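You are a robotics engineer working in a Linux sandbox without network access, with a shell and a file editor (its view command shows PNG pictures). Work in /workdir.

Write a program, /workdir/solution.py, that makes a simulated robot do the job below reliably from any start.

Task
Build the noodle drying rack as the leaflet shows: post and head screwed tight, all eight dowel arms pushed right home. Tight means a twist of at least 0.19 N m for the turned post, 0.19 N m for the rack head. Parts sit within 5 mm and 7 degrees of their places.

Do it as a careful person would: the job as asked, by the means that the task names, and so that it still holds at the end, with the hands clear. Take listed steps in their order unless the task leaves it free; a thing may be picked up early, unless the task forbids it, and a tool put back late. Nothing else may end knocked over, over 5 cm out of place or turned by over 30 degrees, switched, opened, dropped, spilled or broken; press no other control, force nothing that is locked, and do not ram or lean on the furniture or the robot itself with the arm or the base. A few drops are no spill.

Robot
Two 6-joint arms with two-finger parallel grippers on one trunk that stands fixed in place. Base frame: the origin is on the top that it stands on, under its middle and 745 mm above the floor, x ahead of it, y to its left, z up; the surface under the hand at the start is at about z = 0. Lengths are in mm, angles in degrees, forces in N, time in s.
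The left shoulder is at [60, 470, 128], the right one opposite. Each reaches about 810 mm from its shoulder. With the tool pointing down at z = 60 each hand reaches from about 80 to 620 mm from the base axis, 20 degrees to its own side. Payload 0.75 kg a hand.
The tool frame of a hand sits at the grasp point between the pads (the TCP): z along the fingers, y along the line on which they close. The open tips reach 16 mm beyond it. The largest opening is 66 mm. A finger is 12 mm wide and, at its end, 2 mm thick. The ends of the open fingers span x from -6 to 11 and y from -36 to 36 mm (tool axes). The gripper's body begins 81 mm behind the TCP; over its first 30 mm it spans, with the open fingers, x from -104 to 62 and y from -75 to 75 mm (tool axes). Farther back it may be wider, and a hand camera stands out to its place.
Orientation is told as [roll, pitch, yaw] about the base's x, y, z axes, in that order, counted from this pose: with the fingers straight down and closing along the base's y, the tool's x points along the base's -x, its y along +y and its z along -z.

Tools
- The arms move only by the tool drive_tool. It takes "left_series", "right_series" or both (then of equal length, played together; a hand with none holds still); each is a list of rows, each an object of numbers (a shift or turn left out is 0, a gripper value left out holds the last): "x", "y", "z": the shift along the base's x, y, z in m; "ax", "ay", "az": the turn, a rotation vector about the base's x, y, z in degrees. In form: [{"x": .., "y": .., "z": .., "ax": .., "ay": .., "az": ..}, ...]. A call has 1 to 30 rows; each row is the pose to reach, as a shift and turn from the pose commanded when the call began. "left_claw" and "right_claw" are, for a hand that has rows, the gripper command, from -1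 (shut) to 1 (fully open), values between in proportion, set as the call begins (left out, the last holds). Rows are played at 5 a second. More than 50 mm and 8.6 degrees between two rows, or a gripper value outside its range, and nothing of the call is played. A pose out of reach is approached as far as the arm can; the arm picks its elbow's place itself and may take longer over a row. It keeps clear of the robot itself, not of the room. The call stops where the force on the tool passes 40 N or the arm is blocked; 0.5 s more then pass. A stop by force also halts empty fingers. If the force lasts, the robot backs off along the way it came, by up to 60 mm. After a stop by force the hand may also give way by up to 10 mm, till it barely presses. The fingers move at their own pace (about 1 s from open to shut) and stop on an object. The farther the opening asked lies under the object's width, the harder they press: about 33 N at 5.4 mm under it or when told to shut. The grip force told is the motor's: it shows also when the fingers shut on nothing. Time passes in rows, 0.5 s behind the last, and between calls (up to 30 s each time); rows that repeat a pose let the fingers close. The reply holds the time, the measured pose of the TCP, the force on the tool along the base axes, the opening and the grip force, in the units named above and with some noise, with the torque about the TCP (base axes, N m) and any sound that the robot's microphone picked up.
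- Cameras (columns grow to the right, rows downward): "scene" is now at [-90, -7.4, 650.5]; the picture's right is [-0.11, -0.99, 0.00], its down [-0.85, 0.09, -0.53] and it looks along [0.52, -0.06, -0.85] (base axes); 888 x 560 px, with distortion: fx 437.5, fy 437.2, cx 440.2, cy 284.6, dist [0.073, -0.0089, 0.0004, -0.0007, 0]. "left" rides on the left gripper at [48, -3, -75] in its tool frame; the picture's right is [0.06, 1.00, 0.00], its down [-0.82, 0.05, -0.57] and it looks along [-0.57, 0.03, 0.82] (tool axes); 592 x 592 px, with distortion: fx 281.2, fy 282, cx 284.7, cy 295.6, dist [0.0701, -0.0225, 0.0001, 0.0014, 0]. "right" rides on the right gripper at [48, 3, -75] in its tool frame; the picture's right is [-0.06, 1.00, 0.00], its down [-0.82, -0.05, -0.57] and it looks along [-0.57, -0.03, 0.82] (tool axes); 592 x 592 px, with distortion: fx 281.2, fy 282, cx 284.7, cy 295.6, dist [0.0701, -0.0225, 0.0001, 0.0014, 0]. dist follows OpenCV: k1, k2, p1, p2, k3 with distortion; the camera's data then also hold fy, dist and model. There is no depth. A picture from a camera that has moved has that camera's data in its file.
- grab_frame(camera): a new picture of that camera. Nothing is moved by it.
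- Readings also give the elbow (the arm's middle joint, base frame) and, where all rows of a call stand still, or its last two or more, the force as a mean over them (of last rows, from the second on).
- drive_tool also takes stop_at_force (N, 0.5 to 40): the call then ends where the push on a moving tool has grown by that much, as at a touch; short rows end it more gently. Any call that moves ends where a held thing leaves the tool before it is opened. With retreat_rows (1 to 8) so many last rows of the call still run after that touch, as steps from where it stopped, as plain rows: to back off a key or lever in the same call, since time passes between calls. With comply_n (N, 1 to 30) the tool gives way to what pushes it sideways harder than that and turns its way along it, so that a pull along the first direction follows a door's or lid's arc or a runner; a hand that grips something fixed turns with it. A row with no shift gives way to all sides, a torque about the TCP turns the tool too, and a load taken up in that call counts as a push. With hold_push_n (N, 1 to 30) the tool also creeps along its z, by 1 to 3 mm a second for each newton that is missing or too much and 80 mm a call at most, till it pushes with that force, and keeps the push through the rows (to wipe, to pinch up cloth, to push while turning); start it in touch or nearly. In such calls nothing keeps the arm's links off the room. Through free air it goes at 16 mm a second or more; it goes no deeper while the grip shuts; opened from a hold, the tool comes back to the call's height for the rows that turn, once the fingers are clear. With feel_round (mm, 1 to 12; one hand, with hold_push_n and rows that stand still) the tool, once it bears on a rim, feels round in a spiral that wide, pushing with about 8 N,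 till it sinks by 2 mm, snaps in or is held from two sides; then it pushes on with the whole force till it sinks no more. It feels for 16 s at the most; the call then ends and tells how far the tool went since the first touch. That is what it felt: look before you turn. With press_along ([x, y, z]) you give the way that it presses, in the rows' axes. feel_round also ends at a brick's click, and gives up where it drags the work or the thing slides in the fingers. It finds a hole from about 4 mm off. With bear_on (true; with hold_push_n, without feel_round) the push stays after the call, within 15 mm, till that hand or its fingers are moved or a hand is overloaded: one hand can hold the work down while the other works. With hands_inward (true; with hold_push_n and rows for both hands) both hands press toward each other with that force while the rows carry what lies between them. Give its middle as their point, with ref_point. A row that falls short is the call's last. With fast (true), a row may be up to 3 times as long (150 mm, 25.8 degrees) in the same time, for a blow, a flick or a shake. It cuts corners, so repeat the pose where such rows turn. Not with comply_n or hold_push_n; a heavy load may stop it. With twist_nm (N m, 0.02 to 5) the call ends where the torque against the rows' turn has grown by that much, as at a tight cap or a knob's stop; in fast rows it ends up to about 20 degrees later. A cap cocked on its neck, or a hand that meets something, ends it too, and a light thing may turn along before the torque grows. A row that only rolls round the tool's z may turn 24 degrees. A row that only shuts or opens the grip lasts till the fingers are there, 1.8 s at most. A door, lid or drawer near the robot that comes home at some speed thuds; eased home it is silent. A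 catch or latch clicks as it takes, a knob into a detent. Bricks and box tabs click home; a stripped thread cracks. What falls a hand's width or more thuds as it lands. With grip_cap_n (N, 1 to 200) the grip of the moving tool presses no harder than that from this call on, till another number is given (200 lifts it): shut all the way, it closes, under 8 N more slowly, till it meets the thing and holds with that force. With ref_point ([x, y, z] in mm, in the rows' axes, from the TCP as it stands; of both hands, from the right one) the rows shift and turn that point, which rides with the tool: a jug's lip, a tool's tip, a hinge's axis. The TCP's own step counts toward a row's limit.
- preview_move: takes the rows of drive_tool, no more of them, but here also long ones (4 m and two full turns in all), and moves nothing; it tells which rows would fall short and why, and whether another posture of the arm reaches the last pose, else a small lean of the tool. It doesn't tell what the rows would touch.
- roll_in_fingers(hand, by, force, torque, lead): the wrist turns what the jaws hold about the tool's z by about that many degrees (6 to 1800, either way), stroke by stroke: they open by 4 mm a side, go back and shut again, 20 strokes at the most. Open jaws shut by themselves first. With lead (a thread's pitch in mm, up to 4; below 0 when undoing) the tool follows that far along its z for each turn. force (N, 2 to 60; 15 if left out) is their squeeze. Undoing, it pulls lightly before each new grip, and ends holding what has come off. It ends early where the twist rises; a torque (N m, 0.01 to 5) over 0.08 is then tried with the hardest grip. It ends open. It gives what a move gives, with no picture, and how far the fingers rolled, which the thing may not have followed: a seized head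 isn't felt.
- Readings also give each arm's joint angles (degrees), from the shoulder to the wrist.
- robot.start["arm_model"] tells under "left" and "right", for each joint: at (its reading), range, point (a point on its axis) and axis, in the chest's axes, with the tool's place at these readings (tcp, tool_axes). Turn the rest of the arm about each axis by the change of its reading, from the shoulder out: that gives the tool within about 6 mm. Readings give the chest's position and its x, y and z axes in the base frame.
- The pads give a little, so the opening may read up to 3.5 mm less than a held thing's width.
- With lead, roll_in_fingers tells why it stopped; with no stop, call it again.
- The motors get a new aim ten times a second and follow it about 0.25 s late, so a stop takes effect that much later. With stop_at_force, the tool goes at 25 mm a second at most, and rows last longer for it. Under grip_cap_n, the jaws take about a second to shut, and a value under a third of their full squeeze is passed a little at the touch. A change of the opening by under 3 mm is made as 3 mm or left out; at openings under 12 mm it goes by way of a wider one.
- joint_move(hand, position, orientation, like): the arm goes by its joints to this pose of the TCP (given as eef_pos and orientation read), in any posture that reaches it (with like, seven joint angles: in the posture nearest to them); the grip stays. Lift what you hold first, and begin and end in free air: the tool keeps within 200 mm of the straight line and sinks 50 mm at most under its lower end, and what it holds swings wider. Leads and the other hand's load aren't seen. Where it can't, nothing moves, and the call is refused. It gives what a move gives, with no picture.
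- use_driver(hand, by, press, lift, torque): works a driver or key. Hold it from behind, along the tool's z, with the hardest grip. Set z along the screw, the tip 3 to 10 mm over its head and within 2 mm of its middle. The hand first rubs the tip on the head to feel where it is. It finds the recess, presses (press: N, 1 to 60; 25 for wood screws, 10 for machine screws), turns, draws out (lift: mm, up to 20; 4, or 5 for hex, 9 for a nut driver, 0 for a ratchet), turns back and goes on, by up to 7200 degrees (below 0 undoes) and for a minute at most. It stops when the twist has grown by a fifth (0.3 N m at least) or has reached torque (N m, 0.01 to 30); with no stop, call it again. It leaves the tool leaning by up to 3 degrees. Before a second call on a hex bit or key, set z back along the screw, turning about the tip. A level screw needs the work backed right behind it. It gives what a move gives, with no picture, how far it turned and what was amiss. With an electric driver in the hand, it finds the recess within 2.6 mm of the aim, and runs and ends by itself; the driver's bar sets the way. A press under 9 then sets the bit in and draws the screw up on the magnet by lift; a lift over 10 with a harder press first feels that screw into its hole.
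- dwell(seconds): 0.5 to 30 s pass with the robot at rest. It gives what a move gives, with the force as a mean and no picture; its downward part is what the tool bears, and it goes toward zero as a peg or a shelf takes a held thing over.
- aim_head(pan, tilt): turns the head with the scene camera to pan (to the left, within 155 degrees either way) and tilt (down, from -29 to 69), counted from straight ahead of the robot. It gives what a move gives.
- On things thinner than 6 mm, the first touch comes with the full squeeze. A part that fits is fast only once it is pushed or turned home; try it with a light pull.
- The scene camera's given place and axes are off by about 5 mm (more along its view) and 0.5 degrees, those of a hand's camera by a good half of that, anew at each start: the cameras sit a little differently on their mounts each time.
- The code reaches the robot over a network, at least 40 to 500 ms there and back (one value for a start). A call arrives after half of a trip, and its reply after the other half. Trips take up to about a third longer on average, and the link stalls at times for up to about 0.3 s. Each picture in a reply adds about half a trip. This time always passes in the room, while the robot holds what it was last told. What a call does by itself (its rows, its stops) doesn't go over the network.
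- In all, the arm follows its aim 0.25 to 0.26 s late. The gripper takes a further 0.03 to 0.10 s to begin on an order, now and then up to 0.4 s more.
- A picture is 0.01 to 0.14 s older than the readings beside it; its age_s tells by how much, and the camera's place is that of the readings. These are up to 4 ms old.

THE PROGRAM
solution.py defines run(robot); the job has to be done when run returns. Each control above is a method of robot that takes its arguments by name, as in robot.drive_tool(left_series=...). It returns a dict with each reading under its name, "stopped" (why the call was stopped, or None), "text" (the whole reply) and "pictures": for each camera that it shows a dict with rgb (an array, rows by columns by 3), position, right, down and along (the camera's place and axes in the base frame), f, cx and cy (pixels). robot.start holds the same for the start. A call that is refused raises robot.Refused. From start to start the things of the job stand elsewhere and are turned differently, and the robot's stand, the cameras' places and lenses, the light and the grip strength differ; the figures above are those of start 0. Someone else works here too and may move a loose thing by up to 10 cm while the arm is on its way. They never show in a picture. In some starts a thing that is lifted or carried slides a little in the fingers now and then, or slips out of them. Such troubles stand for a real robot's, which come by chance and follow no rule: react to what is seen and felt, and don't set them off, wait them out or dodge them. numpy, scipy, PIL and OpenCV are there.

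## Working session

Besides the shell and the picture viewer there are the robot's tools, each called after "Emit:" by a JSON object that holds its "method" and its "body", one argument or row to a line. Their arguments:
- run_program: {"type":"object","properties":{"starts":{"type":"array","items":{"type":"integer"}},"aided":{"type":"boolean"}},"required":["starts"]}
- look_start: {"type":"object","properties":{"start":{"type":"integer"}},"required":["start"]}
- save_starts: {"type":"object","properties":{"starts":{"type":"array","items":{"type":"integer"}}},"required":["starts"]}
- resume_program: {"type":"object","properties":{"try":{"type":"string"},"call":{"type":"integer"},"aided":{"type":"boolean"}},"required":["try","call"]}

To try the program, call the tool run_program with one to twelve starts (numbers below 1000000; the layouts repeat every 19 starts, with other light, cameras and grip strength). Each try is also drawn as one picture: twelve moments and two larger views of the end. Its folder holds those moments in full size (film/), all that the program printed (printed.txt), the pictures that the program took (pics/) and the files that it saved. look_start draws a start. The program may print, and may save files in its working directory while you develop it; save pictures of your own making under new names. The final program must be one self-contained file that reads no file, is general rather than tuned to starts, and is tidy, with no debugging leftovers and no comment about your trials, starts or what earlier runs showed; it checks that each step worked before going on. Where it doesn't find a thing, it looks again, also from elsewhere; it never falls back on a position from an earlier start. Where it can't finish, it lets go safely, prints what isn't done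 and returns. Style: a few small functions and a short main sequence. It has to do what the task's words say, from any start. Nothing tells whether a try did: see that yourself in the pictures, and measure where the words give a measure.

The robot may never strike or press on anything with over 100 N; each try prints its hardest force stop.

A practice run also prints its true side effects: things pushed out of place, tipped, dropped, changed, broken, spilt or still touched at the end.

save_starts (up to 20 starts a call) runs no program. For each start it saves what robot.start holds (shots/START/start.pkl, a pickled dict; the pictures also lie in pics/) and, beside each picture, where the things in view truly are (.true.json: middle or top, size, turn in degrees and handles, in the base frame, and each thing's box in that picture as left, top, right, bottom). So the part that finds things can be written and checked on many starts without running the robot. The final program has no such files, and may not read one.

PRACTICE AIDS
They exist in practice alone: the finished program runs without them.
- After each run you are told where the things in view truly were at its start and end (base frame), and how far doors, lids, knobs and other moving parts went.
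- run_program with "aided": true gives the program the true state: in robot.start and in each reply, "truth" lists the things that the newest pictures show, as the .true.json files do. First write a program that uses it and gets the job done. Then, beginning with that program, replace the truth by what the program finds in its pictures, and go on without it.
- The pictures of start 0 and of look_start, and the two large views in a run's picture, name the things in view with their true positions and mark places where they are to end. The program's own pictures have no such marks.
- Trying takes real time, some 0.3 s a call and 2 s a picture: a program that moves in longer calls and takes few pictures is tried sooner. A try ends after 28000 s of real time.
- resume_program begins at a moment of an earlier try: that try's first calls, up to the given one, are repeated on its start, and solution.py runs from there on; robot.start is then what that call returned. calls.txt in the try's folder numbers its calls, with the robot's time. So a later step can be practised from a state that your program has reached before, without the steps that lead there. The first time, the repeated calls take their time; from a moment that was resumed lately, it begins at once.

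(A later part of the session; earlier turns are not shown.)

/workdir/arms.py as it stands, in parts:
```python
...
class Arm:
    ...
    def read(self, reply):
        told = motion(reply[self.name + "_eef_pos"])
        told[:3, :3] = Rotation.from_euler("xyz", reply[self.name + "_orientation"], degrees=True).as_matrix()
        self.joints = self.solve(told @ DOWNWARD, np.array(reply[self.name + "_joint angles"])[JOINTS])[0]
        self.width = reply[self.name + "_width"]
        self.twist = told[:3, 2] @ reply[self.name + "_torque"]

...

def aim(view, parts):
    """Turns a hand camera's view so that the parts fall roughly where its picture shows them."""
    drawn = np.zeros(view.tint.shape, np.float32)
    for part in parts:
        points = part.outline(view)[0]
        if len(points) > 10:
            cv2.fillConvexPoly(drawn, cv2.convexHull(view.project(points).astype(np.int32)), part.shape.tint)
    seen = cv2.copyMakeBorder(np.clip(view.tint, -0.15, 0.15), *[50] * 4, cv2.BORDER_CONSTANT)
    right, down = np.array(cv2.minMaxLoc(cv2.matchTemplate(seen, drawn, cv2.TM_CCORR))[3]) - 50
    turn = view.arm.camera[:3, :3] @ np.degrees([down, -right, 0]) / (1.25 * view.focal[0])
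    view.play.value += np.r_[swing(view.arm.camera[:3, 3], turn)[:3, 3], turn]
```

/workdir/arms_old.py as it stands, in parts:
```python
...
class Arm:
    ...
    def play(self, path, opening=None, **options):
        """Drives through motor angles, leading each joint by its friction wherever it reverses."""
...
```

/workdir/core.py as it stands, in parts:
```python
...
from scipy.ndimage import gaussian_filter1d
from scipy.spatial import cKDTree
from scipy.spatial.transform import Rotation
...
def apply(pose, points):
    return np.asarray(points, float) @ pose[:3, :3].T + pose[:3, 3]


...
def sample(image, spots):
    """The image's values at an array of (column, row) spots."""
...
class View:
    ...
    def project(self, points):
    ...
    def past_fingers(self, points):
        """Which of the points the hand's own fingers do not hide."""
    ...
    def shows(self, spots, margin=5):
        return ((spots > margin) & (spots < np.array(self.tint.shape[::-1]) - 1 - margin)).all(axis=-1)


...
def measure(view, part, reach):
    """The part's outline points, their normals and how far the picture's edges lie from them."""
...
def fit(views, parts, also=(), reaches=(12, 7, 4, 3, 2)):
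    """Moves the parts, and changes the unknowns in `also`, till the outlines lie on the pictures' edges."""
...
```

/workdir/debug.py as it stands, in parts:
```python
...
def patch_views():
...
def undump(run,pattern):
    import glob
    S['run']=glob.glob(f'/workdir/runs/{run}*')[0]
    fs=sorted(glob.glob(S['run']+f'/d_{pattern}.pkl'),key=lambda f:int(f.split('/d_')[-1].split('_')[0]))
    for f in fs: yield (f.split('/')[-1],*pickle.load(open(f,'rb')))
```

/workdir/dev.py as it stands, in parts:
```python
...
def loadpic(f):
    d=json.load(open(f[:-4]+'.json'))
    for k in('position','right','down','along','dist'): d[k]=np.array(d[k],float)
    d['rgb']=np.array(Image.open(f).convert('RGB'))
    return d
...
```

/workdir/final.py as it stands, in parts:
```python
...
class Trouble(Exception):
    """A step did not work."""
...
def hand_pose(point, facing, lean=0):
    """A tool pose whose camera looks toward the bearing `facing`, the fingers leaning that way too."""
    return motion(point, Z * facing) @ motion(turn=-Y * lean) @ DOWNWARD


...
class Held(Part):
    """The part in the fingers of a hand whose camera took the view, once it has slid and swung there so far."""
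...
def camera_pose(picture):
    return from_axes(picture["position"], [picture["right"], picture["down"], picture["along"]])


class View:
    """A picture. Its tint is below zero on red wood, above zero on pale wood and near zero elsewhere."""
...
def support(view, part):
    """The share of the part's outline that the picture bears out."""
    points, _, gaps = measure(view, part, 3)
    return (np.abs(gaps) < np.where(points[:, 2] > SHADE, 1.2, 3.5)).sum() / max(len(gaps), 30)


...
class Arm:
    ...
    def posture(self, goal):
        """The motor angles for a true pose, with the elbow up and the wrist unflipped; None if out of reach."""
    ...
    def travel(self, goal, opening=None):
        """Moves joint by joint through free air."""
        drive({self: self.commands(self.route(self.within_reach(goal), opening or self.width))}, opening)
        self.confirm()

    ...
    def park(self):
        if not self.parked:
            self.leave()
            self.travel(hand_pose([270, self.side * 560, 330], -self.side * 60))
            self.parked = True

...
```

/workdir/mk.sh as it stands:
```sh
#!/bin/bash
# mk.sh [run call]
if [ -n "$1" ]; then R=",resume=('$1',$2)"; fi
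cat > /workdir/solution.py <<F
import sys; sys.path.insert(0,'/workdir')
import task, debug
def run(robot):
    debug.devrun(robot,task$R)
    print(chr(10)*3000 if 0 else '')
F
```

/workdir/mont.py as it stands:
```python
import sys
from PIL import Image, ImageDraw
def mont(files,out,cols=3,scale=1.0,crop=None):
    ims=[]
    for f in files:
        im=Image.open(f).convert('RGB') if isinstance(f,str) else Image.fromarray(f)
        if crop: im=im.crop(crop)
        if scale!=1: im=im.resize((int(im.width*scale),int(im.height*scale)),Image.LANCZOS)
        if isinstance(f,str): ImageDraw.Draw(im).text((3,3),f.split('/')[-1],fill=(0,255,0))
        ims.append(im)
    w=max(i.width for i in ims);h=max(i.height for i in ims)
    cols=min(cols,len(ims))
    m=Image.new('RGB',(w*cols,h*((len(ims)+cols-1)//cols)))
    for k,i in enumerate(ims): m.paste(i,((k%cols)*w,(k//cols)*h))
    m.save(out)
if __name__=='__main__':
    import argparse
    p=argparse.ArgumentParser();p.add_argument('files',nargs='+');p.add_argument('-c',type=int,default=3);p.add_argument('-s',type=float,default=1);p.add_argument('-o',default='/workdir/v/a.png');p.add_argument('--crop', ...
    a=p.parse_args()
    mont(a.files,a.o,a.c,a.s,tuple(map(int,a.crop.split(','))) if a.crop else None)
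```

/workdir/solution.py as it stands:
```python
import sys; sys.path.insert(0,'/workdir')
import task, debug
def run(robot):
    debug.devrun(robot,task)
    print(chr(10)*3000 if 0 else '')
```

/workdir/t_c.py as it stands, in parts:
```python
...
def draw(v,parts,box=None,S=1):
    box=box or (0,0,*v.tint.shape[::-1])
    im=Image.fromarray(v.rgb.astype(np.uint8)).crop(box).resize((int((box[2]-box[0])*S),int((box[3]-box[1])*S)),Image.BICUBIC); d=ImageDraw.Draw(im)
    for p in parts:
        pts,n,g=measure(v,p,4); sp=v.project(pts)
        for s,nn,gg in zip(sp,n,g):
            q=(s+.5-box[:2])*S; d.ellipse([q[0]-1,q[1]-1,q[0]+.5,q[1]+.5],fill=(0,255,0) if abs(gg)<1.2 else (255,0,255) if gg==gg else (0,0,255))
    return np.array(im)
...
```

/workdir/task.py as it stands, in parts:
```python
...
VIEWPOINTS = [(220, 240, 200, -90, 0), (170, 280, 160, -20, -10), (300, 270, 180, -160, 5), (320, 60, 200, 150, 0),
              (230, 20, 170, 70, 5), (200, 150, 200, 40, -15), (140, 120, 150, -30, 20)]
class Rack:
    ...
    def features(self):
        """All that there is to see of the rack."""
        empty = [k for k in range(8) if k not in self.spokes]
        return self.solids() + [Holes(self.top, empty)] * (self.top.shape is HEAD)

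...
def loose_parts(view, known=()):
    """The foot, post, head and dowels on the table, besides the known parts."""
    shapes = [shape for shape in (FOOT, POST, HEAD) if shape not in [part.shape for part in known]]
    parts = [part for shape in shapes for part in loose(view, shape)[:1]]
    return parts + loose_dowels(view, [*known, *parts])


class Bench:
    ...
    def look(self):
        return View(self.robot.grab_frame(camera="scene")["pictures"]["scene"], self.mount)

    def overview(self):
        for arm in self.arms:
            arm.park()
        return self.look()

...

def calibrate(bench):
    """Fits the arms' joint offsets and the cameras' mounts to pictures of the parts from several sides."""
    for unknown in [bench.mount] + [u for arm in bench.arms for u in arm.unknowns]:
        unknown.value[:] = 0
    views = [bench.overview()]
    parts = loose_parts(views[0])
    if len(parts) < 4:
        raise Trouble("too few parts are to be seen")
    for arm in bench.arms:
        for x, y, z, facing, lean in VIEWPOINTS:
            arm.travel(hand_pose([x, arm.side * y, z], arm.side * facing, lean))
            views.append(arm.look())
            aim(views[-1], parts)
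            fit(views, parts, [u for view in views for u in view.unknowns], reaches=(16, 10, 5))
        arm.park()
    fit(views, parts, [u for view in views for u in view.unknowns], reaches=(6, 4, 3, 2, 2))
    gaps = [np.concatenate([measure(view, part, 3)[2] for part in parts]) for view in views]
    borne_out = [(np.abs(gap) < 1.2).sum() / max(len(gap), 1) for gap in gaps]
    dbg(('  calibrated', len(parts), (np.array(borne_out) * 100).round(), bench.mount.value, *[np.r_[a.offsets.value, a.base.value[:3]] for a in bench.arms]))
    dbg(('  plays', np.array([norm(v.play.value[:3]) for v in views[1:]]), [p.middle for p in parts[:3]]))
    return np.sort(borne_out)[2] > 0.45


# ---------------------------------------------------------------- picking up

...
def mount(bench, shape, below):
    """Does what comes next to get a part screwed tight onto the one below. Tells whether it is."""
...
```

```bash
cd /workdir; sed -i "s|print(chr(10)\*3000 if 0 else '')|print('-'*3200)|" mk.sh; for s in 2 3 4 5 7 8 10 11; do echo "--- $s"; grep -h "calibrated\|plays" runs/037_start$s/printed.txt; grep -h "Trouble" runs/037_start$s/printed.txt | cut -c1-110| sort | uniq -c; done; grep -h "calibrated\|plays" runs/035_start*/printed.txt
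```

```text
--- 2
[53]   calibrated 11 [95. 79. 93. 78. 95. 90. 95. 83. 87. 80. 87. 91. 78. 87. 77.] [ 1.  -0.9 13.7 -0.2 -0.1 -0.3] [-2.  -0.2 -0.5  6.7  1.3  1.5  1.8  2.4 -1.4] [ 0.2 -0.1  0.4 -1.2 -0.8  4.8 -4.3 -1.1 -1.3]
[53]   plays [0.7 0.5 1.2 0.5 0.8 0.7 0.5 0.4 0.7 0.6 0.5 0.3 0.4 0.6] [array([267.3,  37.2,  10. ]), array([368.8, 271.6,  23.4]), array([ 418.9, -377. ,   27.7])]
      2 Trouble: the dowel does not sit in the left hand as it should
--- 3
[53]   calibrated 11 [93. 37. 57. 71. 88. 87. 95. 88. 92. 98. 86. 89. 87. 95. 90.] [-3.1 -2.5  3.  -0.1  0.7  0.2] [ -1.4  -0.    0.6   0.1  -1.2  -8.  -10.8  -3.8  -2.4] [-1.  -0.3  0.4  4.6 -0.2 -3.3  0.9  0.5  1.9]
[53]   plays [13.1 16.1  9.9  4.4  3.6  8.1 11.2  0.3  0.2  0.3  0.4  0.5  0.4  0.8] [array([190.4,  21.4,  10.1]), array([353.6, 431.1,  23.5]), array([ 279.4, -240.9,   27.5])]
      1 Trouble: a move was stopped: stopped in row 15 (left hand): the held thing left the tool; the commanded pose i
      1 Trouble: a move was stopped: stopped in row 3 (left hand): the held thing left the tool; the commanded pose is
     23 Trouble: the dowel is not where it was
      6 Trouble: the left hand has not got the dowel
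      1 Trouble: the left hand has not got the head
      1 Trouble: the post does not go into its place
--- 4
[53]   calibrated 11 [88. 76. 88. 80. 96. 83. 87. 81. 84. 86. 85. 82. 91. 84. 87.] [ 0.6 -0.3 -0.8  0.4  0.4 -0.2] [-0.6 -0.4  0.3  0.8 -1.   3.9 -1.8  5.1 -0.6] [ 0.3 -0.2 -0.   0.3 -1.4 -0.5 -0.6  3.3 -0.4]
[53]   plays [0.1 0.4 0.3 0.4 0.9 0.9 0.7 0.5 0.4 0.5 0.2 0.2 0.2 0.4] [array([248.9, -53.4,  10. ]), array([557.4, 284.4,  22.7]), array([ 427.7, -319.1,   27.5])]
      1 Trouble: the dowel does not sit in the right hand as it should
      1 Trouble: the dowel slipped out of the right hand
      1 Trouble: the head slipped out of the right hand
--- 5
[53]   calibrated 11 [91. 72. 87. 68. 93. 87. 89. 83. 93. 91. 85. 83. 89. 88. 90.] [-1.4 -1.  -4.3 -0.1  0.5 -0.1] [-0.2  0.1  0.1  0.2 -0.1 -2.7  0.   0.8 -1. ] [ 0.2  0.   0.1 -0.7  0.9  2.7  4.3  1.8 -0.3]
[53]   plays [0.3 0.6 0.7 0.4 0.5 0.4 0.9 0.2 0.4 0.4 0.5 0.4 0.4 0.6] [array([253.3,   0. ,  10. ]), array([411.3, 234.8,  23.5]), array([ 272.3, -361.3,   27.6])]
      1 Trouble: the head does not go into its place
--- 7
[53]   calibrated 10 [86. 83. 89. 74. 91. 88. 88. 90. 88. 90. 86. 78. 92. 91. 96.] [-0.2 -1.1 -2.8  0.1  0.2  0.1] [ 0.5 -0.4  0.  -0.5 -2.7  2.2 -3.5  2.4  0.6] [-0.9 -0.5  0.1  2.9 -0.2 -1.1  1.7 -0.3  0.7]
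[53]   plays [0.4 0.2 0.6 0.5 0.3 0.8 0.6 0.4 0.2 0.7 0.3 0.5 0.5 0.4] [array([230.8,  11. ,  10.1]), array([ 403.5, -330.4,   27.6]), array([196. , 271.7,  19.6])]
     11 Trouble: a dowel is nowhere to be seen
      1 Trouble: a move was stopped: stopped in row 1 (right hand): the force on the tool passed its limit at 61 N (th
      4 Trouble: the dowel does not sit in the right hand as it should
      4 Trouble: the dowel is not where it was
      1 Trouble: the dowel slipped out of the right hand
--- 8
[53]   calibrated 11 [87. 74. 85. 79. 87. 87. 93. 81. 88. 91. 89. 73. 90. 88. 91.] [-1.7  0.2  0.1  0.2  0.5 -0.4] [ 0.7  0.   0.3 -2.2 -1.2  3.6 -3.2 -0.1 -1.4] [ 0.1 -0.1 -0.1 -0.5  0.4  2.6  0.8  3.   0.2]
[53]   plays [0.5 0.2 0.6 0.1 0.6 0.5 0.6 0.3 0.3 0.3 0.5 0.7 0.6 0.8] [array([264.2,  55.6,  10.3]), array([475.6, 381.5,  22.8]), array([ 454.9, -242.3,   27.5])]
     12 Trouble: the head has turned too far in the right hand
--- 10
[53]   calibrated 11 [79. 38. 49. 25. 86. 81. 61. 63. 86. 95. 80. 88. 89. 89. 90.] [ 2.1  2.6  1.2 -0.6 -0.2 -1.1] [ 4.7 -0.9 -0.4 -1.2  1.4 11.5 15.4 12.2  1.8] [  0.4   0.   -0.1   2.    1.3   2.   -0.3 -10.2  -0. ]
[53]   plays [2.9 7.1 3.9 5.7 3.4 4.7 8.3 0.3 0.6 0.7 0.4 0.4 0.8 1.1] [array([164.2,  11.5,   9.8]), array([421.1, 259.6,  18.1]), array([ 278.5, -324.3,   27.8])]
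      1 Trouble: a move was stopped: stopped in row 1 (left hand): the force on the tool passed its limit at 45 N (the
      1 Trouble: a move was stopped: stopped in row 1 (left hand): the force on the tool passed its limit at 46 N (the
      1 Trouble: a move was stopped: stopped in row 3 (left hand): the force on the tool passed its limit at 41 N (the
      1 Trouble: a move was stopped: stopped in row 3 (left hand): the force on the tool passed its limit at 43 N (the
      1 Trouble: a move was stopped: stopped in row 3 (left hand): the force on the tool passed its limit at 49 N (the
      1 Trouble: a move was stopped: stopped in row 3 (left hand): the force on the tool passed its limit at 50 N (the
--- 11
[53]   calibrated 11 [90. 82. 90. 83. 90. 91. 97. 90. 93. 87. 79. 86. 93. 85. 87.] [ 0.3  0.5  5.9 -0.2 -0.1 -0.1] [-0.9  0.2  0.2  2.5 -0.2 -4.   2.1 -1.2 -0.6] [ 0.4 -0.1 -0.1 -1.4  0.1  0.6  0.4 -1.4  0.6]
[53]   plays [0.7 0.3 0.4 0.3 0.3 0.5 0.8 0.3 0.1 0.7 0.4 0.6 0.8 0.2] [array([238.7, -10.4,  10.2]), array([499.6, 411.8,  23. ]), array([ 365.5, -270. ,   27.5])]
[53]   calibrated 11 [91. 81. 77. 77. 91. 87. 97. 96. 84. 96. 89. 80. 91. 90. 90.] [-0.5 -1.8 -2.1 -0.2  0.1 -0. ] [-0.2 -0.2  0.3  0.6 -0.1  0.1  1.4  0.5 -1.6] [ 0.4  0.1  0.1 -1.6  0.4  1.3  2.   1.1  0.1]
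[53]   plays [0.6 0.4 0.2 0.6 0.6 0.6 0.5 0.3 0.2 0.5 0.2 0.3 0.2 0.8] [array([203.8,  39.7,  10.3]), array([568.3, 320.2,  22.6]), array([ 339.2, -220.2,   27.5])]
[53]   calibrated 11 [94. 79. 87. 81. 96. 89. 90. 89. 90. 93. 87. 87. 85. 89. 86.] [-0.1 -0.   0.7 -0.5  0.1 -0.1] [-0.2 -0.   0.2 -0.5 -0.3 -1.7  3.2  0.9 -1.3] [-0.1 -0.   0.1 -0.4  0.6 -2.   7.   2.5 -1.2]
[53]   plays [0.1 0.6 0.2 0.2 0.5 0.1 0.5 0.2 0.2 0.4 0.5 0.3 0.2 0.3] [array([223.8,  12. ,  10.2]), array([427. , 335.4,  23.2]), array([ 326.7, -268. ,   27.5])]
[53]   calibrated 10 [86. 82. 93. 78. 90. 88. 89. 92. 90. 91. 84. 81. 93. 90. 96.] [-0.1 -1.  -2.7  0.1  0.1  0.2] [ 0.5 -0.3 -0.  -0.5 -2.7  2.2 -3.   2.8  0.5] [-0.9 -0.5 -0.   2.9 -0.1 -1.   1.7 -0.4  0.4]
[53]   plays [0.3 0.2 0.5 0.2 0.6 0.8 0.8 0.6 0.2 0.4 0.8 0.7 0.5 0.3] [array([230.7,  11. ,  10.1]), array([ 402.8, -330.1,   27.5]), array([196.1, 271.7,  19.6])]
[53]   calibrated 11 [91. 76. 86. 84. 91. 90. 94. 92. 84. 82. 89. 92. 72. 83. 76.] [-0.4  2.6 -1.2  0.1 -0.1 -0.3] [ 0.1  0.1  0.3 -0.8  2.4  3.2  6.  -4.9 -0.9] [-0.4  0.1 -0.2  0.7  2.1  1.8  0.9 -4.1 -0.8]
[53]   plays [0.7 0.5 0.3 0.6 0.7 0.3 0.6 0.3 0.4 0.2 0.5 0.5 0.2 0.4] [array([ 317.6, -141.7,   10.3]), array([557. , 295.6,  23.2]), array([ 389.4, -391.9,   27.5])]
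```

```bash
cd /workdir && ls runs/037_start10/pics | head -30; cat > t12.py <<'E'
from t_c import *
import sys,time,json
def load(run):
    run=glob.glob(f'runs/{run}')[0]
    b=pickle.load(open(f'{run}/ck_0.pkl','rb'))[1]
    fs=[f for f in sorted(glob.glob(run+'/pics/*.png'),key=lambda f:int(f.split('/')[-1].split('_')[0])) if '/000_' not in f][:15]
    views=[View(loadpic(fs[0]),b.mount)]
    for f in fs[1:]:
        arm=b.arms['right' in f.split('/')[-1]]; pic=loadpic(f); arm.joints=arm.posture(camera_pose(pic)@inv(arm.camera)); views.append(View(pic,arm.mount,arm))
    return b,views
if __name__=='__main__':
    ims=[]
    for run in sys.argv[1:]:
        b,views=load(run); parts=loose_parts(views[0])
        for v in views[1:4]:
            ims.append(draw(v,parts,S=.55)); aim(v,parts); ims.append(draw(v,parts,S=.55)); print(v.play.value)
    mont(ims,'v/a.png',6)
E
python t12.py 037_start3 037_start10
```

```text
000_left.json
000_left.png
000_right.json
000_right.png
000_scene.json
000_scene.png
007_scene.json
007_scene.png
011_left.json
011_left.png
015_left.json
015_left.png
019_left.json
019_left.png
023_left.json
023_left.png
029_left.json
029_left.png
033_left.json
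033_left.png
037_left.json
037_left.png
044_right.json
044_right.png
048_right.json
048_right.png
052_right.json
052_right.png
056_right.json
056_right.png
[-2.8 -7.5 -2.   3.9 -2.2  2.8]
[-1.5 -7.  -1.1  3.7 -1.2  2.6]
[ 2.2 -7.8  1.1  4.1  1.6  2.8]
[ 4.5  6.8  2.1 -3.5  3.2 -2.6]
[-3.4 10.8 -3.5 -5.8 -3.1 -3.9]
[-0.3  6.9 -0.8 -3.6 -0.4 -2.5]
```

View /workdir/v/a.png

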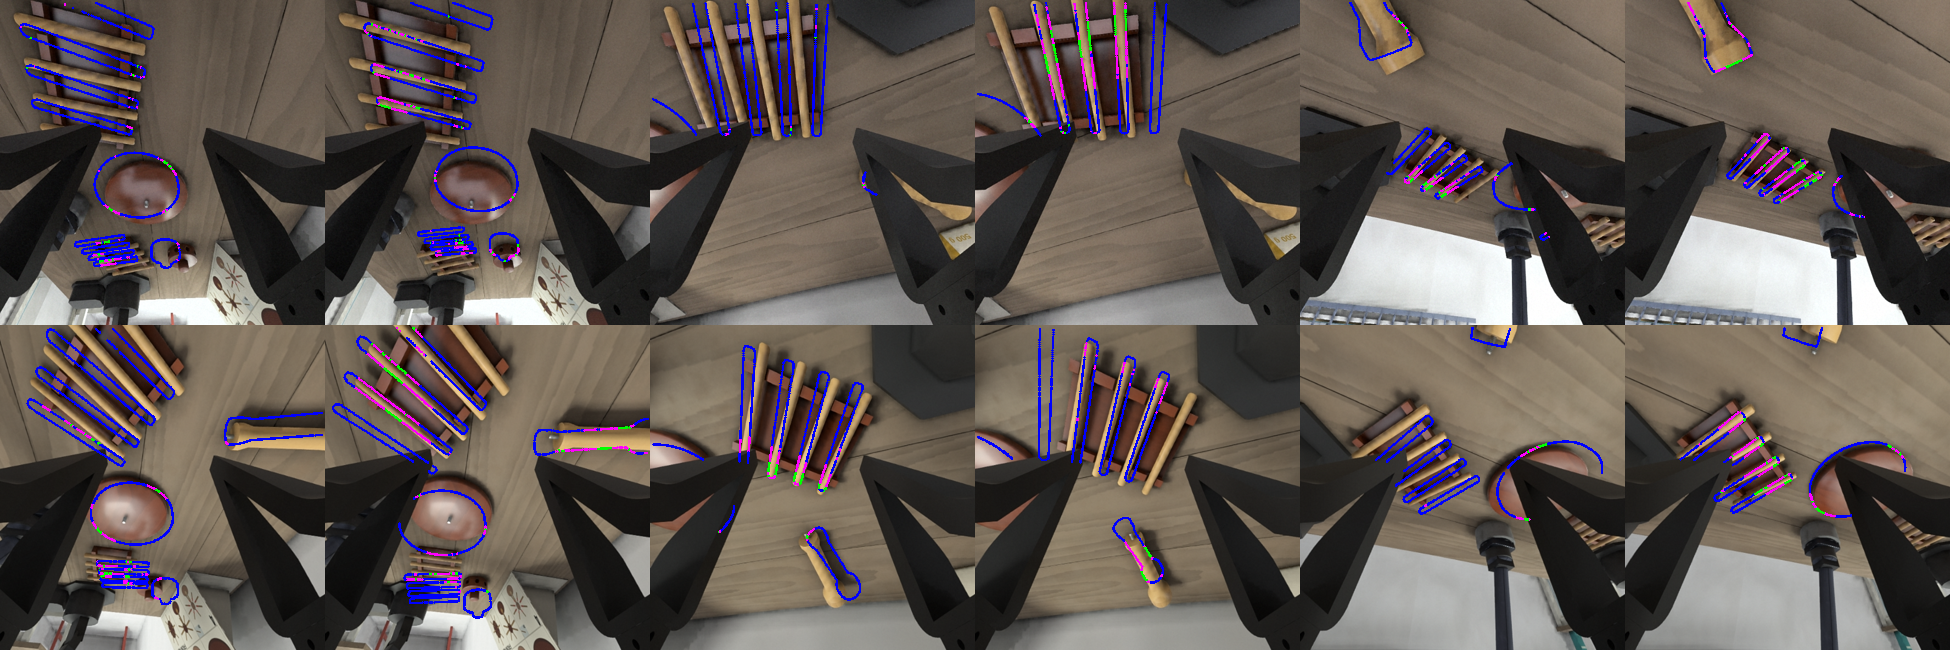

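```bash
cd /workdir && python - <<'E'
s=open('arms.py').read()
i=s.index('def aim(view, parts):')
s=s[:i]+'''def aim(arm, views, parts):
    """Finds roughly the offsets of an arm's waist and wrist: those by which its views show wood where the parts are."""
    def mismatch(angles):
        arm.offsets.value[[0, 3, 4, 5]] = angles
        return -sum(sample(wood, view.project(points)).sum() for view, points, wood in targets)

    targets = []
    for tint in (-1, 1):
        skin = np.concatenate([np.zeros((0, 3))] + [apply(part.pose, part.shape.skin[::5])
                                                    for part in parts if part.shape.tint == tint])
        for view in views:
            seen = view.past_fingers(skin) & view.shows(view.project(skin), 25)
            targets.append((view, skin[seen], cv2.GaussianBlur(np.clip(view.tint * tint, 0, 0.12), (0, 0), 4)))
    bounds = [(-5, 5), (-12, 12), (-12, 12), (-12, 12)]
    mismatch(differential_evolution(mismatch, bounds, maxiter=20, popsize=12, seed=0, polish=False).x)
'''
open('arms.py','w').write(s)
s=open('core.py').read()
s=s.replace("from scipy.spatial import cKDTree","from scipy.optimize import differential_evolution\nfrom scipy.spatial import cKDTree")
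open('core.py','w').write(s)
E
cat > t13.py <<'E'
from t12 import *
rng=np.random.default_rng(int(os.environ.get('SEED',0)))
for run in sys.argv[1:]:
    t0=time.time(); b,views=load(run); parts=loose_parts(views[0]); out=[]
    for n,arm in enumerate(b.arms):
        own=views[1+7*n:8+7*n]
        extra=rng.normal(size=6)*[1,.3,.3,3,3,2]*float(os.environ.get('P',0))
        for v in own: v.joints=v.joints-extra
        aim(arm,own,parts); a=arm.offsets.value.copy()
        vs=views[:8+7*n]; fit(vs,parts,[u for view in vs for u in view.unknowns],reaches=(16,10,7,5)); out+=[a,arm.offsets.value]
    fit(views,parts,[u for view in views for u in view.unknowns],reaches=(6,4,3,2,2))
    gaps=[np.concatenate([measure(view,part,3)[2] for part in parts]) for view in views]
    bo=[(np.abs(gap)<1.2).sum()/max(len(gap),1) for gap in gaps]
    print(run,*out,'min %.2f'%min(bo),'play %.1f'%max(norm(v.play.value[:3]) for v in views[1:]),'%.0fs'%(time.time()-t0),flush=True)
E
python t13.py 037_start{3,10,2,4,5,7} > /tmp/a.txt & python t13.py 037_start{8,11} 035_start{1,9,12}; wait; cat /tmp/a.txt
```

```text
037_start8 [ 1.4  0.   0.  -2.5 -0.   5. ] [ 0.7  0.   0.2 -2.2 -1.2  3.6] [-0.   0.   0.  -0.5 -0.2  2.1] [ 0.1 -0.  -0.1 -0.5  0.4  2.6] min 0.72 play 0.8 18s
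037_start11 [-1.2  0.   0.   1.9 -0.3 -4.2] [-0.8  0.2  0.2  2.5 -0.2 -4. ] [-1.3  0.   0.  -0.8  0.3 -1.3] [ 0.4 -0.2 -0.1 -1.4  0.1  0.6] min 0.79 play 0.8 17s
035_start1 [-0.2  0.   0.   0.2  0.2  0.3] [-0.2 -0.2  0.3  0.7 -0.1  0.1] [-0.6  0.   0.  -1.2  0.2  0.4] [ 0.3  0.1  0.1 -1.6  0.4  1.3] min 0.76 play 0.8 18s
035_start9 [ 0.1  0.   0.  -1.1  1.8  2.2] [ 0.1  0.1  0.3 -0.7  2.4  3.1] [-0.2  0.   0.   0.5  2.6  2.4] [-0.4  0.  -0.1  0.7  2.1  1.8] min 0.73 play 0.7 18s
035_start12 [-1.4  0.   0.  -0.7 -0.3 -2.5] [-0.2 -0.   0.1 -0.5 -0.3 -1.6] [-0.8  0.   0.  -0.9 -0.8 -2.8] [-0.1  0.   0.1 -0.4  0.6 -2. ] min 0.79 play 0.6 18s
037_start3 [ 1.3  0.   0.  -3.   1.7 -5. ] [ 0.6 -0.3  0.5 -2.2 -0.1 -5.6] [-1.9  0.   0.   4.8 -0.  -3.9] [-0.8 -0.3  0.3  4.5 -0.3 -3.4] min 0.82 play 0.9 18s
037_start10 [-1.1  0.   0.   2.1 -0.1  4.7] [-0.5 -0.2  0.4  1.8  0.2  5.3] [-2.5  0.   0.   2.6  1.6 -0.4] [-0.8  0.  -0.2  2.1  1.4  2.1] min 0.73 play 0.8 18s
037_start2 [-1.9  0.   0.   5.1  1.1  1.8] [-2.  -0.2 -0.5  6.7  1.3  1.5] [ 0.9  0.   0.  -1.6  0.1  5.8] [ 0.2 -0.1  0.4 -1.2 -0.8  4.8] min 0.77 play 1.2 17s
037_start4 [-0.5  0.   0.   0.7  1.   5. ] [-0.6 -0.4  0.3  0.8 -1.   3.9] [ 0.9  0.   0.  -0.2 -1.9 -0.8] [ 0.3 -0.2 -0.   0.3 -1.4 -0.5] min 0.76 play 0.9 17s
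037_start5 [-0.2  0.   0.  -0.5  0.6 -2.5] [-0.1  0.1  0.1  0.2 -0.1 -2.7] [-0.7  0.   0.  -0.5  0.1  1.6] [ 0.2  0.   0.1 -0.7  0.9  2.7] min 0.67 play 0.9 16s
037_start7 [ 0.1  0.   0.  -0.1 -2.3  1.4] [ 0.5 -0.4  0.1 -0.5 -2.7  2.2] [-2.   0.   0.   3.5 -0.5 -2.8] [-0.9 -0.5  0.1  2.9 -0.2 -1.1] min 0.75 play 0.8 16s
```

```bash
cd /workdir && python - <<'E'
s=open('task.py').read()
i=s.index('def calibrate(bench):'); j=s.index('# ---------------------------------------------------------------- picking up')
s=s[:i]+'''def calibrate(bench):
    """Fits the arms' joint offsets and the cameras' mounts to pictures of the parts from several sides."""
    for unknown in [bench.mount] + [u for arm in bench.arms for u in arm.unknowns]:
        unknown.value[:] = 0
    views = [bench.overview()]
    parts = loose_parts(views[0])
    if len(parts) < 4:
        raise Trouble("too few parts are to be seen")
    for arm in bench.arms:
        for x, y, z, facing, lean in VIEWPOINTS:
            arm.travel(hand_pose([x, arm.side * y, z], arm.side * facing, lean))
            views.append(arm.look())
        arm.park()
        aim(arm, views[-len(VIEWPOINTS):], parts)
        fit(views, parts, [u for view in views for u in view.unknowns], reaches=(16, 10, 7, 5))
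    fit(views, parts, [u for view in views for u in view.unknowns], reaches=(6, 4, 3, 2, 2))
    borne_out = [max(support(view, part) for part in parts) for view in views]
    dbg(('  calibrated', len(parts), (np.array(borne_out) * 100).round(), bench.mount.value, *[np.r_[a.offsets.value, a.base.value[:3]] for a in bench.arms]))
    dbg(('  plays', np.array([norm(v.play.value[:3]) for v in views[1:]]), [p.middle for p in parts[:3]]))
    return np.median(borne_out) > 0.7 and max(norm(view.play.value[:3]) for view in views[1:]) < 3


'''+s[j:]
open('task.py','w').write(s)
E
P=1 python t13.py 037_start{3,10,2,4,5,7} > /tmp/a.txt & P=1 SEED=1 python t13.py 037_start{8,11,10,3} 035_start{9,12} | sed 's/\[.*\]//'; wait; cat /tmp/a.txt
```

```text
037_start8  min 0.72 play 0.8 17s
037_start11  min 0.79 play 0.8 16s
037_start10  min 0.73 play 0.8 17s
037_start3  min 0.82 play 0.9 17s
035_start9  min 0.73 play 0.7 17s
035_start12  min 0.79 play 0.5 17s
037_start3 [ 1.6  0.   0.  -3.   0.2 -3.9] [ 0.8 -0.3  0.6 -1.8 -1.7 -4.9] [-0.7  0.   0.   1.  -1.9 -3.6] [ 0.5 -0.1  0.2  0.8 -2.1 -3.3] min 0.82 play 0.8 17s
037_start10 [-3.5  0.   0.  -0.  -2.   4.1] [-2.8 -0.3  0.1 -0.4 -1.5  4.8] [-1.2  0.   0.   6.2 -0.2  1.5] [-0.4  0.3 -0.2  6.2 -0.6  2.8] min 0.73 play 0.9 17s
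037_start2 [-1.4  0.   0.   2.6 -0.5  1.9] [-1.1 -0.2 -0.7  3.9 -0.1  1.9] [-0.6  0.   0.   0.3  0.6  6. ] [-0.8 -0.2  0.4  0.5 -0.1  5.5] min 0.78 play 1.2 18s
037_start4 [-1.4  0.   0.   5.2 -2.5  7.6] [-1.3 -0.4  0.4  5.3 -4.7  6.8] [ 1.6  0.   0.  -0.7  2.7  2.8] [ 1.5  0.   0.1 -0.7  2.9  3.2] min 0.76 play 0.9 17s
037_start5 [ 1.8  0.   0.  -4.3  0.7 -1. ] [ 1.6  0.4  0.2 -3.4 -0.1 -1.5] [-1.7  0.   0.   1.5 -3.2  0.7] [-1.   0.1  0.1  1.4 -2.6  1.5] min 0.68 play 0.9 18s
037_start7 [ 0.1  0.   0.  -2.  -0.9  1.4] [ 0.  -0.6  0.4 -2.  -1.6  1.7] [ 0.1  0.   0.  -3.4 -0.1 -0.6] [ 0.6 -0.1  0.2 -3.7 -0.   0.2] min 0.75 play 0.8 16s
```

```bash
cd /workdir && grep -n -B6 -A3 "does not sit\|slipped" runs/037_start2/printed.txt runs/037_start4/printed.txt | cut -d: -f2- | cut -c1-230 | sed 's/^runs[^ ]*txt-//'
```

```text
105-[294]   grasp left dowel 12.0 [137.2 208.7  29.1] z [ 3.3 -0.6 -9.4] x [-9.3  1.6 -3.3]
106-[298]   hover left dowel 0.98 [164.9 205.3  20.9] [ 0.6  1.1 -0.9] pitch 0.61
107-[300]   hover left dowel 0.87 [165.2 205.3  20.3] [ 0.3  0.  -0.6] pitch 0.42
108-[303]   closed in [-0.1 -0.1  0.2]
109-[311]     guesses [ 97.  84.  81.  99.  68.  90. 102.  98.  21.  38.  43.]
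110-[311]   sight left [-7.   3.7  0.3] [ 1.3 -2.5  1.5] [-0.2 -0.1 -0.2  0.1 -0.1  0.1] 0.33 0.64 rack 0.43 0.92 [264.8  38.9 201.2] origin [259.7 128.5 225. ]
111:Trouble: the dowel does not sit in the left hand as it should
112-[312]      T dowel arm [259, 273, 256] yaw -87 tilt 10 [249, 263] r 231.1 az 92
113-== step 4 call 322 t 626.4 cpu 52
114-[323]   rack [264.9  39.1  -0.1] 0.87 0.65 0.93 [264.9  39.1  25.9] [264.7  39.  201.4]
--
121-[326]   grasp left dowel 12.0 [137.9 209.9  29.5] z [ 3.3 -0.6 -9.4] x [-9.3  1.5 -3.4]
122-[330]   hover left dowel 0.99 [165.4 206.5  21.6] [ 0.3  1.2 -0.6] pitch 0.92
123-[332]   hover left dowel 0.85 [165.9 206.4  20.6] [ 0.5 -0.1 -1. ] pitch 0.43
124-[335]   closed in [-0.8  1.  -0.4]
125-[343]     guesses [94. 78. 96. 79. 81. 30. 24. 28. 20. 28. 45.]
126-[343]   sight left [-5.6  4.   1. ] [ 1.3 -2.6  1.6] [-0.1 -0.5 -0.1  0.1 -0.1  0.1] 0.3 0.65 rack 0.42 0.92 [264.9  38.9 201.2] origin [258.7 127.9 223.5]
127:Trouble: the dowel does not sit in the left hand as it should
128-[344]      T dowel arm [259, 276, 255] yaw -87 tilt 14 [246, 263] r 234.1 az 92
129-== step 4 call 354 t 691.2 cpu 55
130-[355]   rack [264.9  39.   -0.1] 0.91 0.66 0.92 [264.9  39.1  25.9] [264.7  39.  201.4]
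--
50-[158]   grasp right head 12 [ 426.5 -318.    52.7] z [ 2.8  3.2 -9.1] x [-5.8 -7.  -4.2]
51-[162]   hover right head 0.96 [ 427.  -317.8   27. ] [ 0.3  0.3 -0.9] pitch 89.47
52-[164]   hover right head 0.81 [ 426.7 -318.5   27.9] [-0.2 -0.7  0.9] pitch 88.87
53-[170]   settle right 5 [-0.4  0.6  1. ]
54-[171]   closed in [ 1.2 -1.4 -0.8]
 the held thing left the tool; the commanded pose is now the measured one
56:Trouble: the head slipped out of the right hand
57-== step 3 call 178 t 300.5 cpu 41
58-[179]   rack [240.2 -66.1  -0. ] 0.92 0.86 0.0 [240.2 -66.   26. ] [240.3 -66.1 203.5]
59-[179]   loose [('h', 403, -327, 0.96), ('d', 212, 251, 1.0), ('d', 225, 210, 1.0), ('d', 295, -251, 1.0), ('d', 198, 292, 0.98), ('d', 271, -287, 0.96), ('d', 241, 168, 0.94), ('d', 244, -320, 0.94),
--
411-[823]   grasp right dowel 11.0 [ 246.9 -368.8   31.2] z [-2.7  1.9 -9.4] x [ 7.7 -5.4 -3.3]
412-[824]      T dowel arm [248, 37, 218] yaw -90 tilt 13 [210, 225] r 98.0 az 90
413-[827]   hover right dowel 0.93 [ 223.6 -352.9   22.3] [-0.8  0.2 -1.5] pitch -1.22
414-[829]   hover right dowel 0.88 [ 223.  -352.5   21.5] [-0.6  0.3 -0.8] pitch -0.82
415-[832]   closed in [ 0.3  0.2 -0.3]
 the held thing left the tool; the commanded pose is now the measured one
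417:Trouble: the dowel slipped out of the right hand
418-== step 4 call 844 t 1162.5 cpu 104
419-[845]   rack [250.9 -56.8  -0. ] 0.71 0.31 0.7 [250.9 -56.7  26. ] [250.4 -56.2 201.5]
420-[845]     yaw -0.04 0 [250.6 -56.2 201.4] [(0, 0.53), (1, 0.74), (2, 0.72), (3, 0.98), (4, 0.71), (5, 0.84), (7, 0.79)]
--
430-[863]   hover right dowel 0.78 [ 269.8 -384.8   25.8] [-3.   0.8 -2.2] pitch 5.44
431-[865]   hover right dowel 0.66 [ 270.2 -385.3   24.9] [ 0.4 -0.5 -0.9] pitch 5.06
432-[871]   settle right 5 [-0.8  0.2  0.4]
433-[872]   closed in [-1.5  2.6  0. ]
434-[881]     guesses [119. 111. 119. 106. 119. 118. 111. 106.  18.  27.  34.]
435-[881]   sight right [ 1.8 -0.6  4.5] [-0.3 -0.1 -0.5] [ 0.7  0.6  0.4 -0.  -0.1  0. ] 0.63 0.2 rack 0.61 0.76 [250.4 -56.  201.5] origin [ 249.7 -149.8  214.6]
436:Trouble: the dowel does not sit in the right hand as it should
437-[882]      T dowel arm [244, -295, 252] yaw 89 tilt 105 [241, 264] r 234.0 az -91
438-[882]      T dowel rest [255, -301, 10] yaw -124 tilt 0 [0, 20] 
439-== step 4 call 892 t 1246.5 cpu 108
```

```bash
cd /workdir && cat > t14.py <<'E'
from t_c import *
import debug,sys; debug.patch_views()
def crop(v,p,h=110,S=3):
    c=v.project(p.middle); x,y=int(c[0]),int(c[1]); return (x-h,y-h,x+h,y+h)
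ims=[]
for a in sys.argv[1:]:
    run,n=a.split(':')
    name,scene,view,rack=next(debug.undump(run,f'{n}_sight'))
    guesses=[Held(view,s,0) for s in(0,-11,11,-22,22)]+[Held(view,0,t) for t in(-14,14,28,42,56,70)]
    for load in guesses:
        view.play.value[:]=0
        fit([view],[load],reaches=(20,12,7,4)); fit([scene,view],[load],reaches=(7,4,3,2)); load.support=support(view,load)+support(scene,load)
    load=max(guesses,key=lambda l:l.support)
    fit([scene,view],rack.features()+[load],reaches=(8,5,3,2,2))
    print(a,load.offset.value,support(view,load),support(scene,load),view.arm.mount.value,view.arm.offsets.value)
    ims+=[draw(view,[load,*rack.features()],S=1.1),draw(scene,[load,*rack.features()],crop(scene,load),3)]
mont(ims,'v/a.png',min(4,len(ims)) if len(ims)!=4 else 2)
E
python t14.py 037_start2:311 037_start4:881
```

```text
037_start2:311 [ -0.4  -2.   -2.7   1.4 -16.6   1.5] 0.32941176470588235 0.6382978723404256 [-0.7 -1.3 -0.5  0.1  0.2  0.1] [-2.  -0.2 -0.5  6.7  1.3  1.5]
037_start4:881 [ 3.1 -0.   0.  -0.2 -0.1 -0.5] 0.6326530612244898 0.2112676056338028 [ 0.4  1.   3.  -0.1  0.3  0.2] [ 0.3 -0.2 -0.   0.3 -1.4 -0.5]
```

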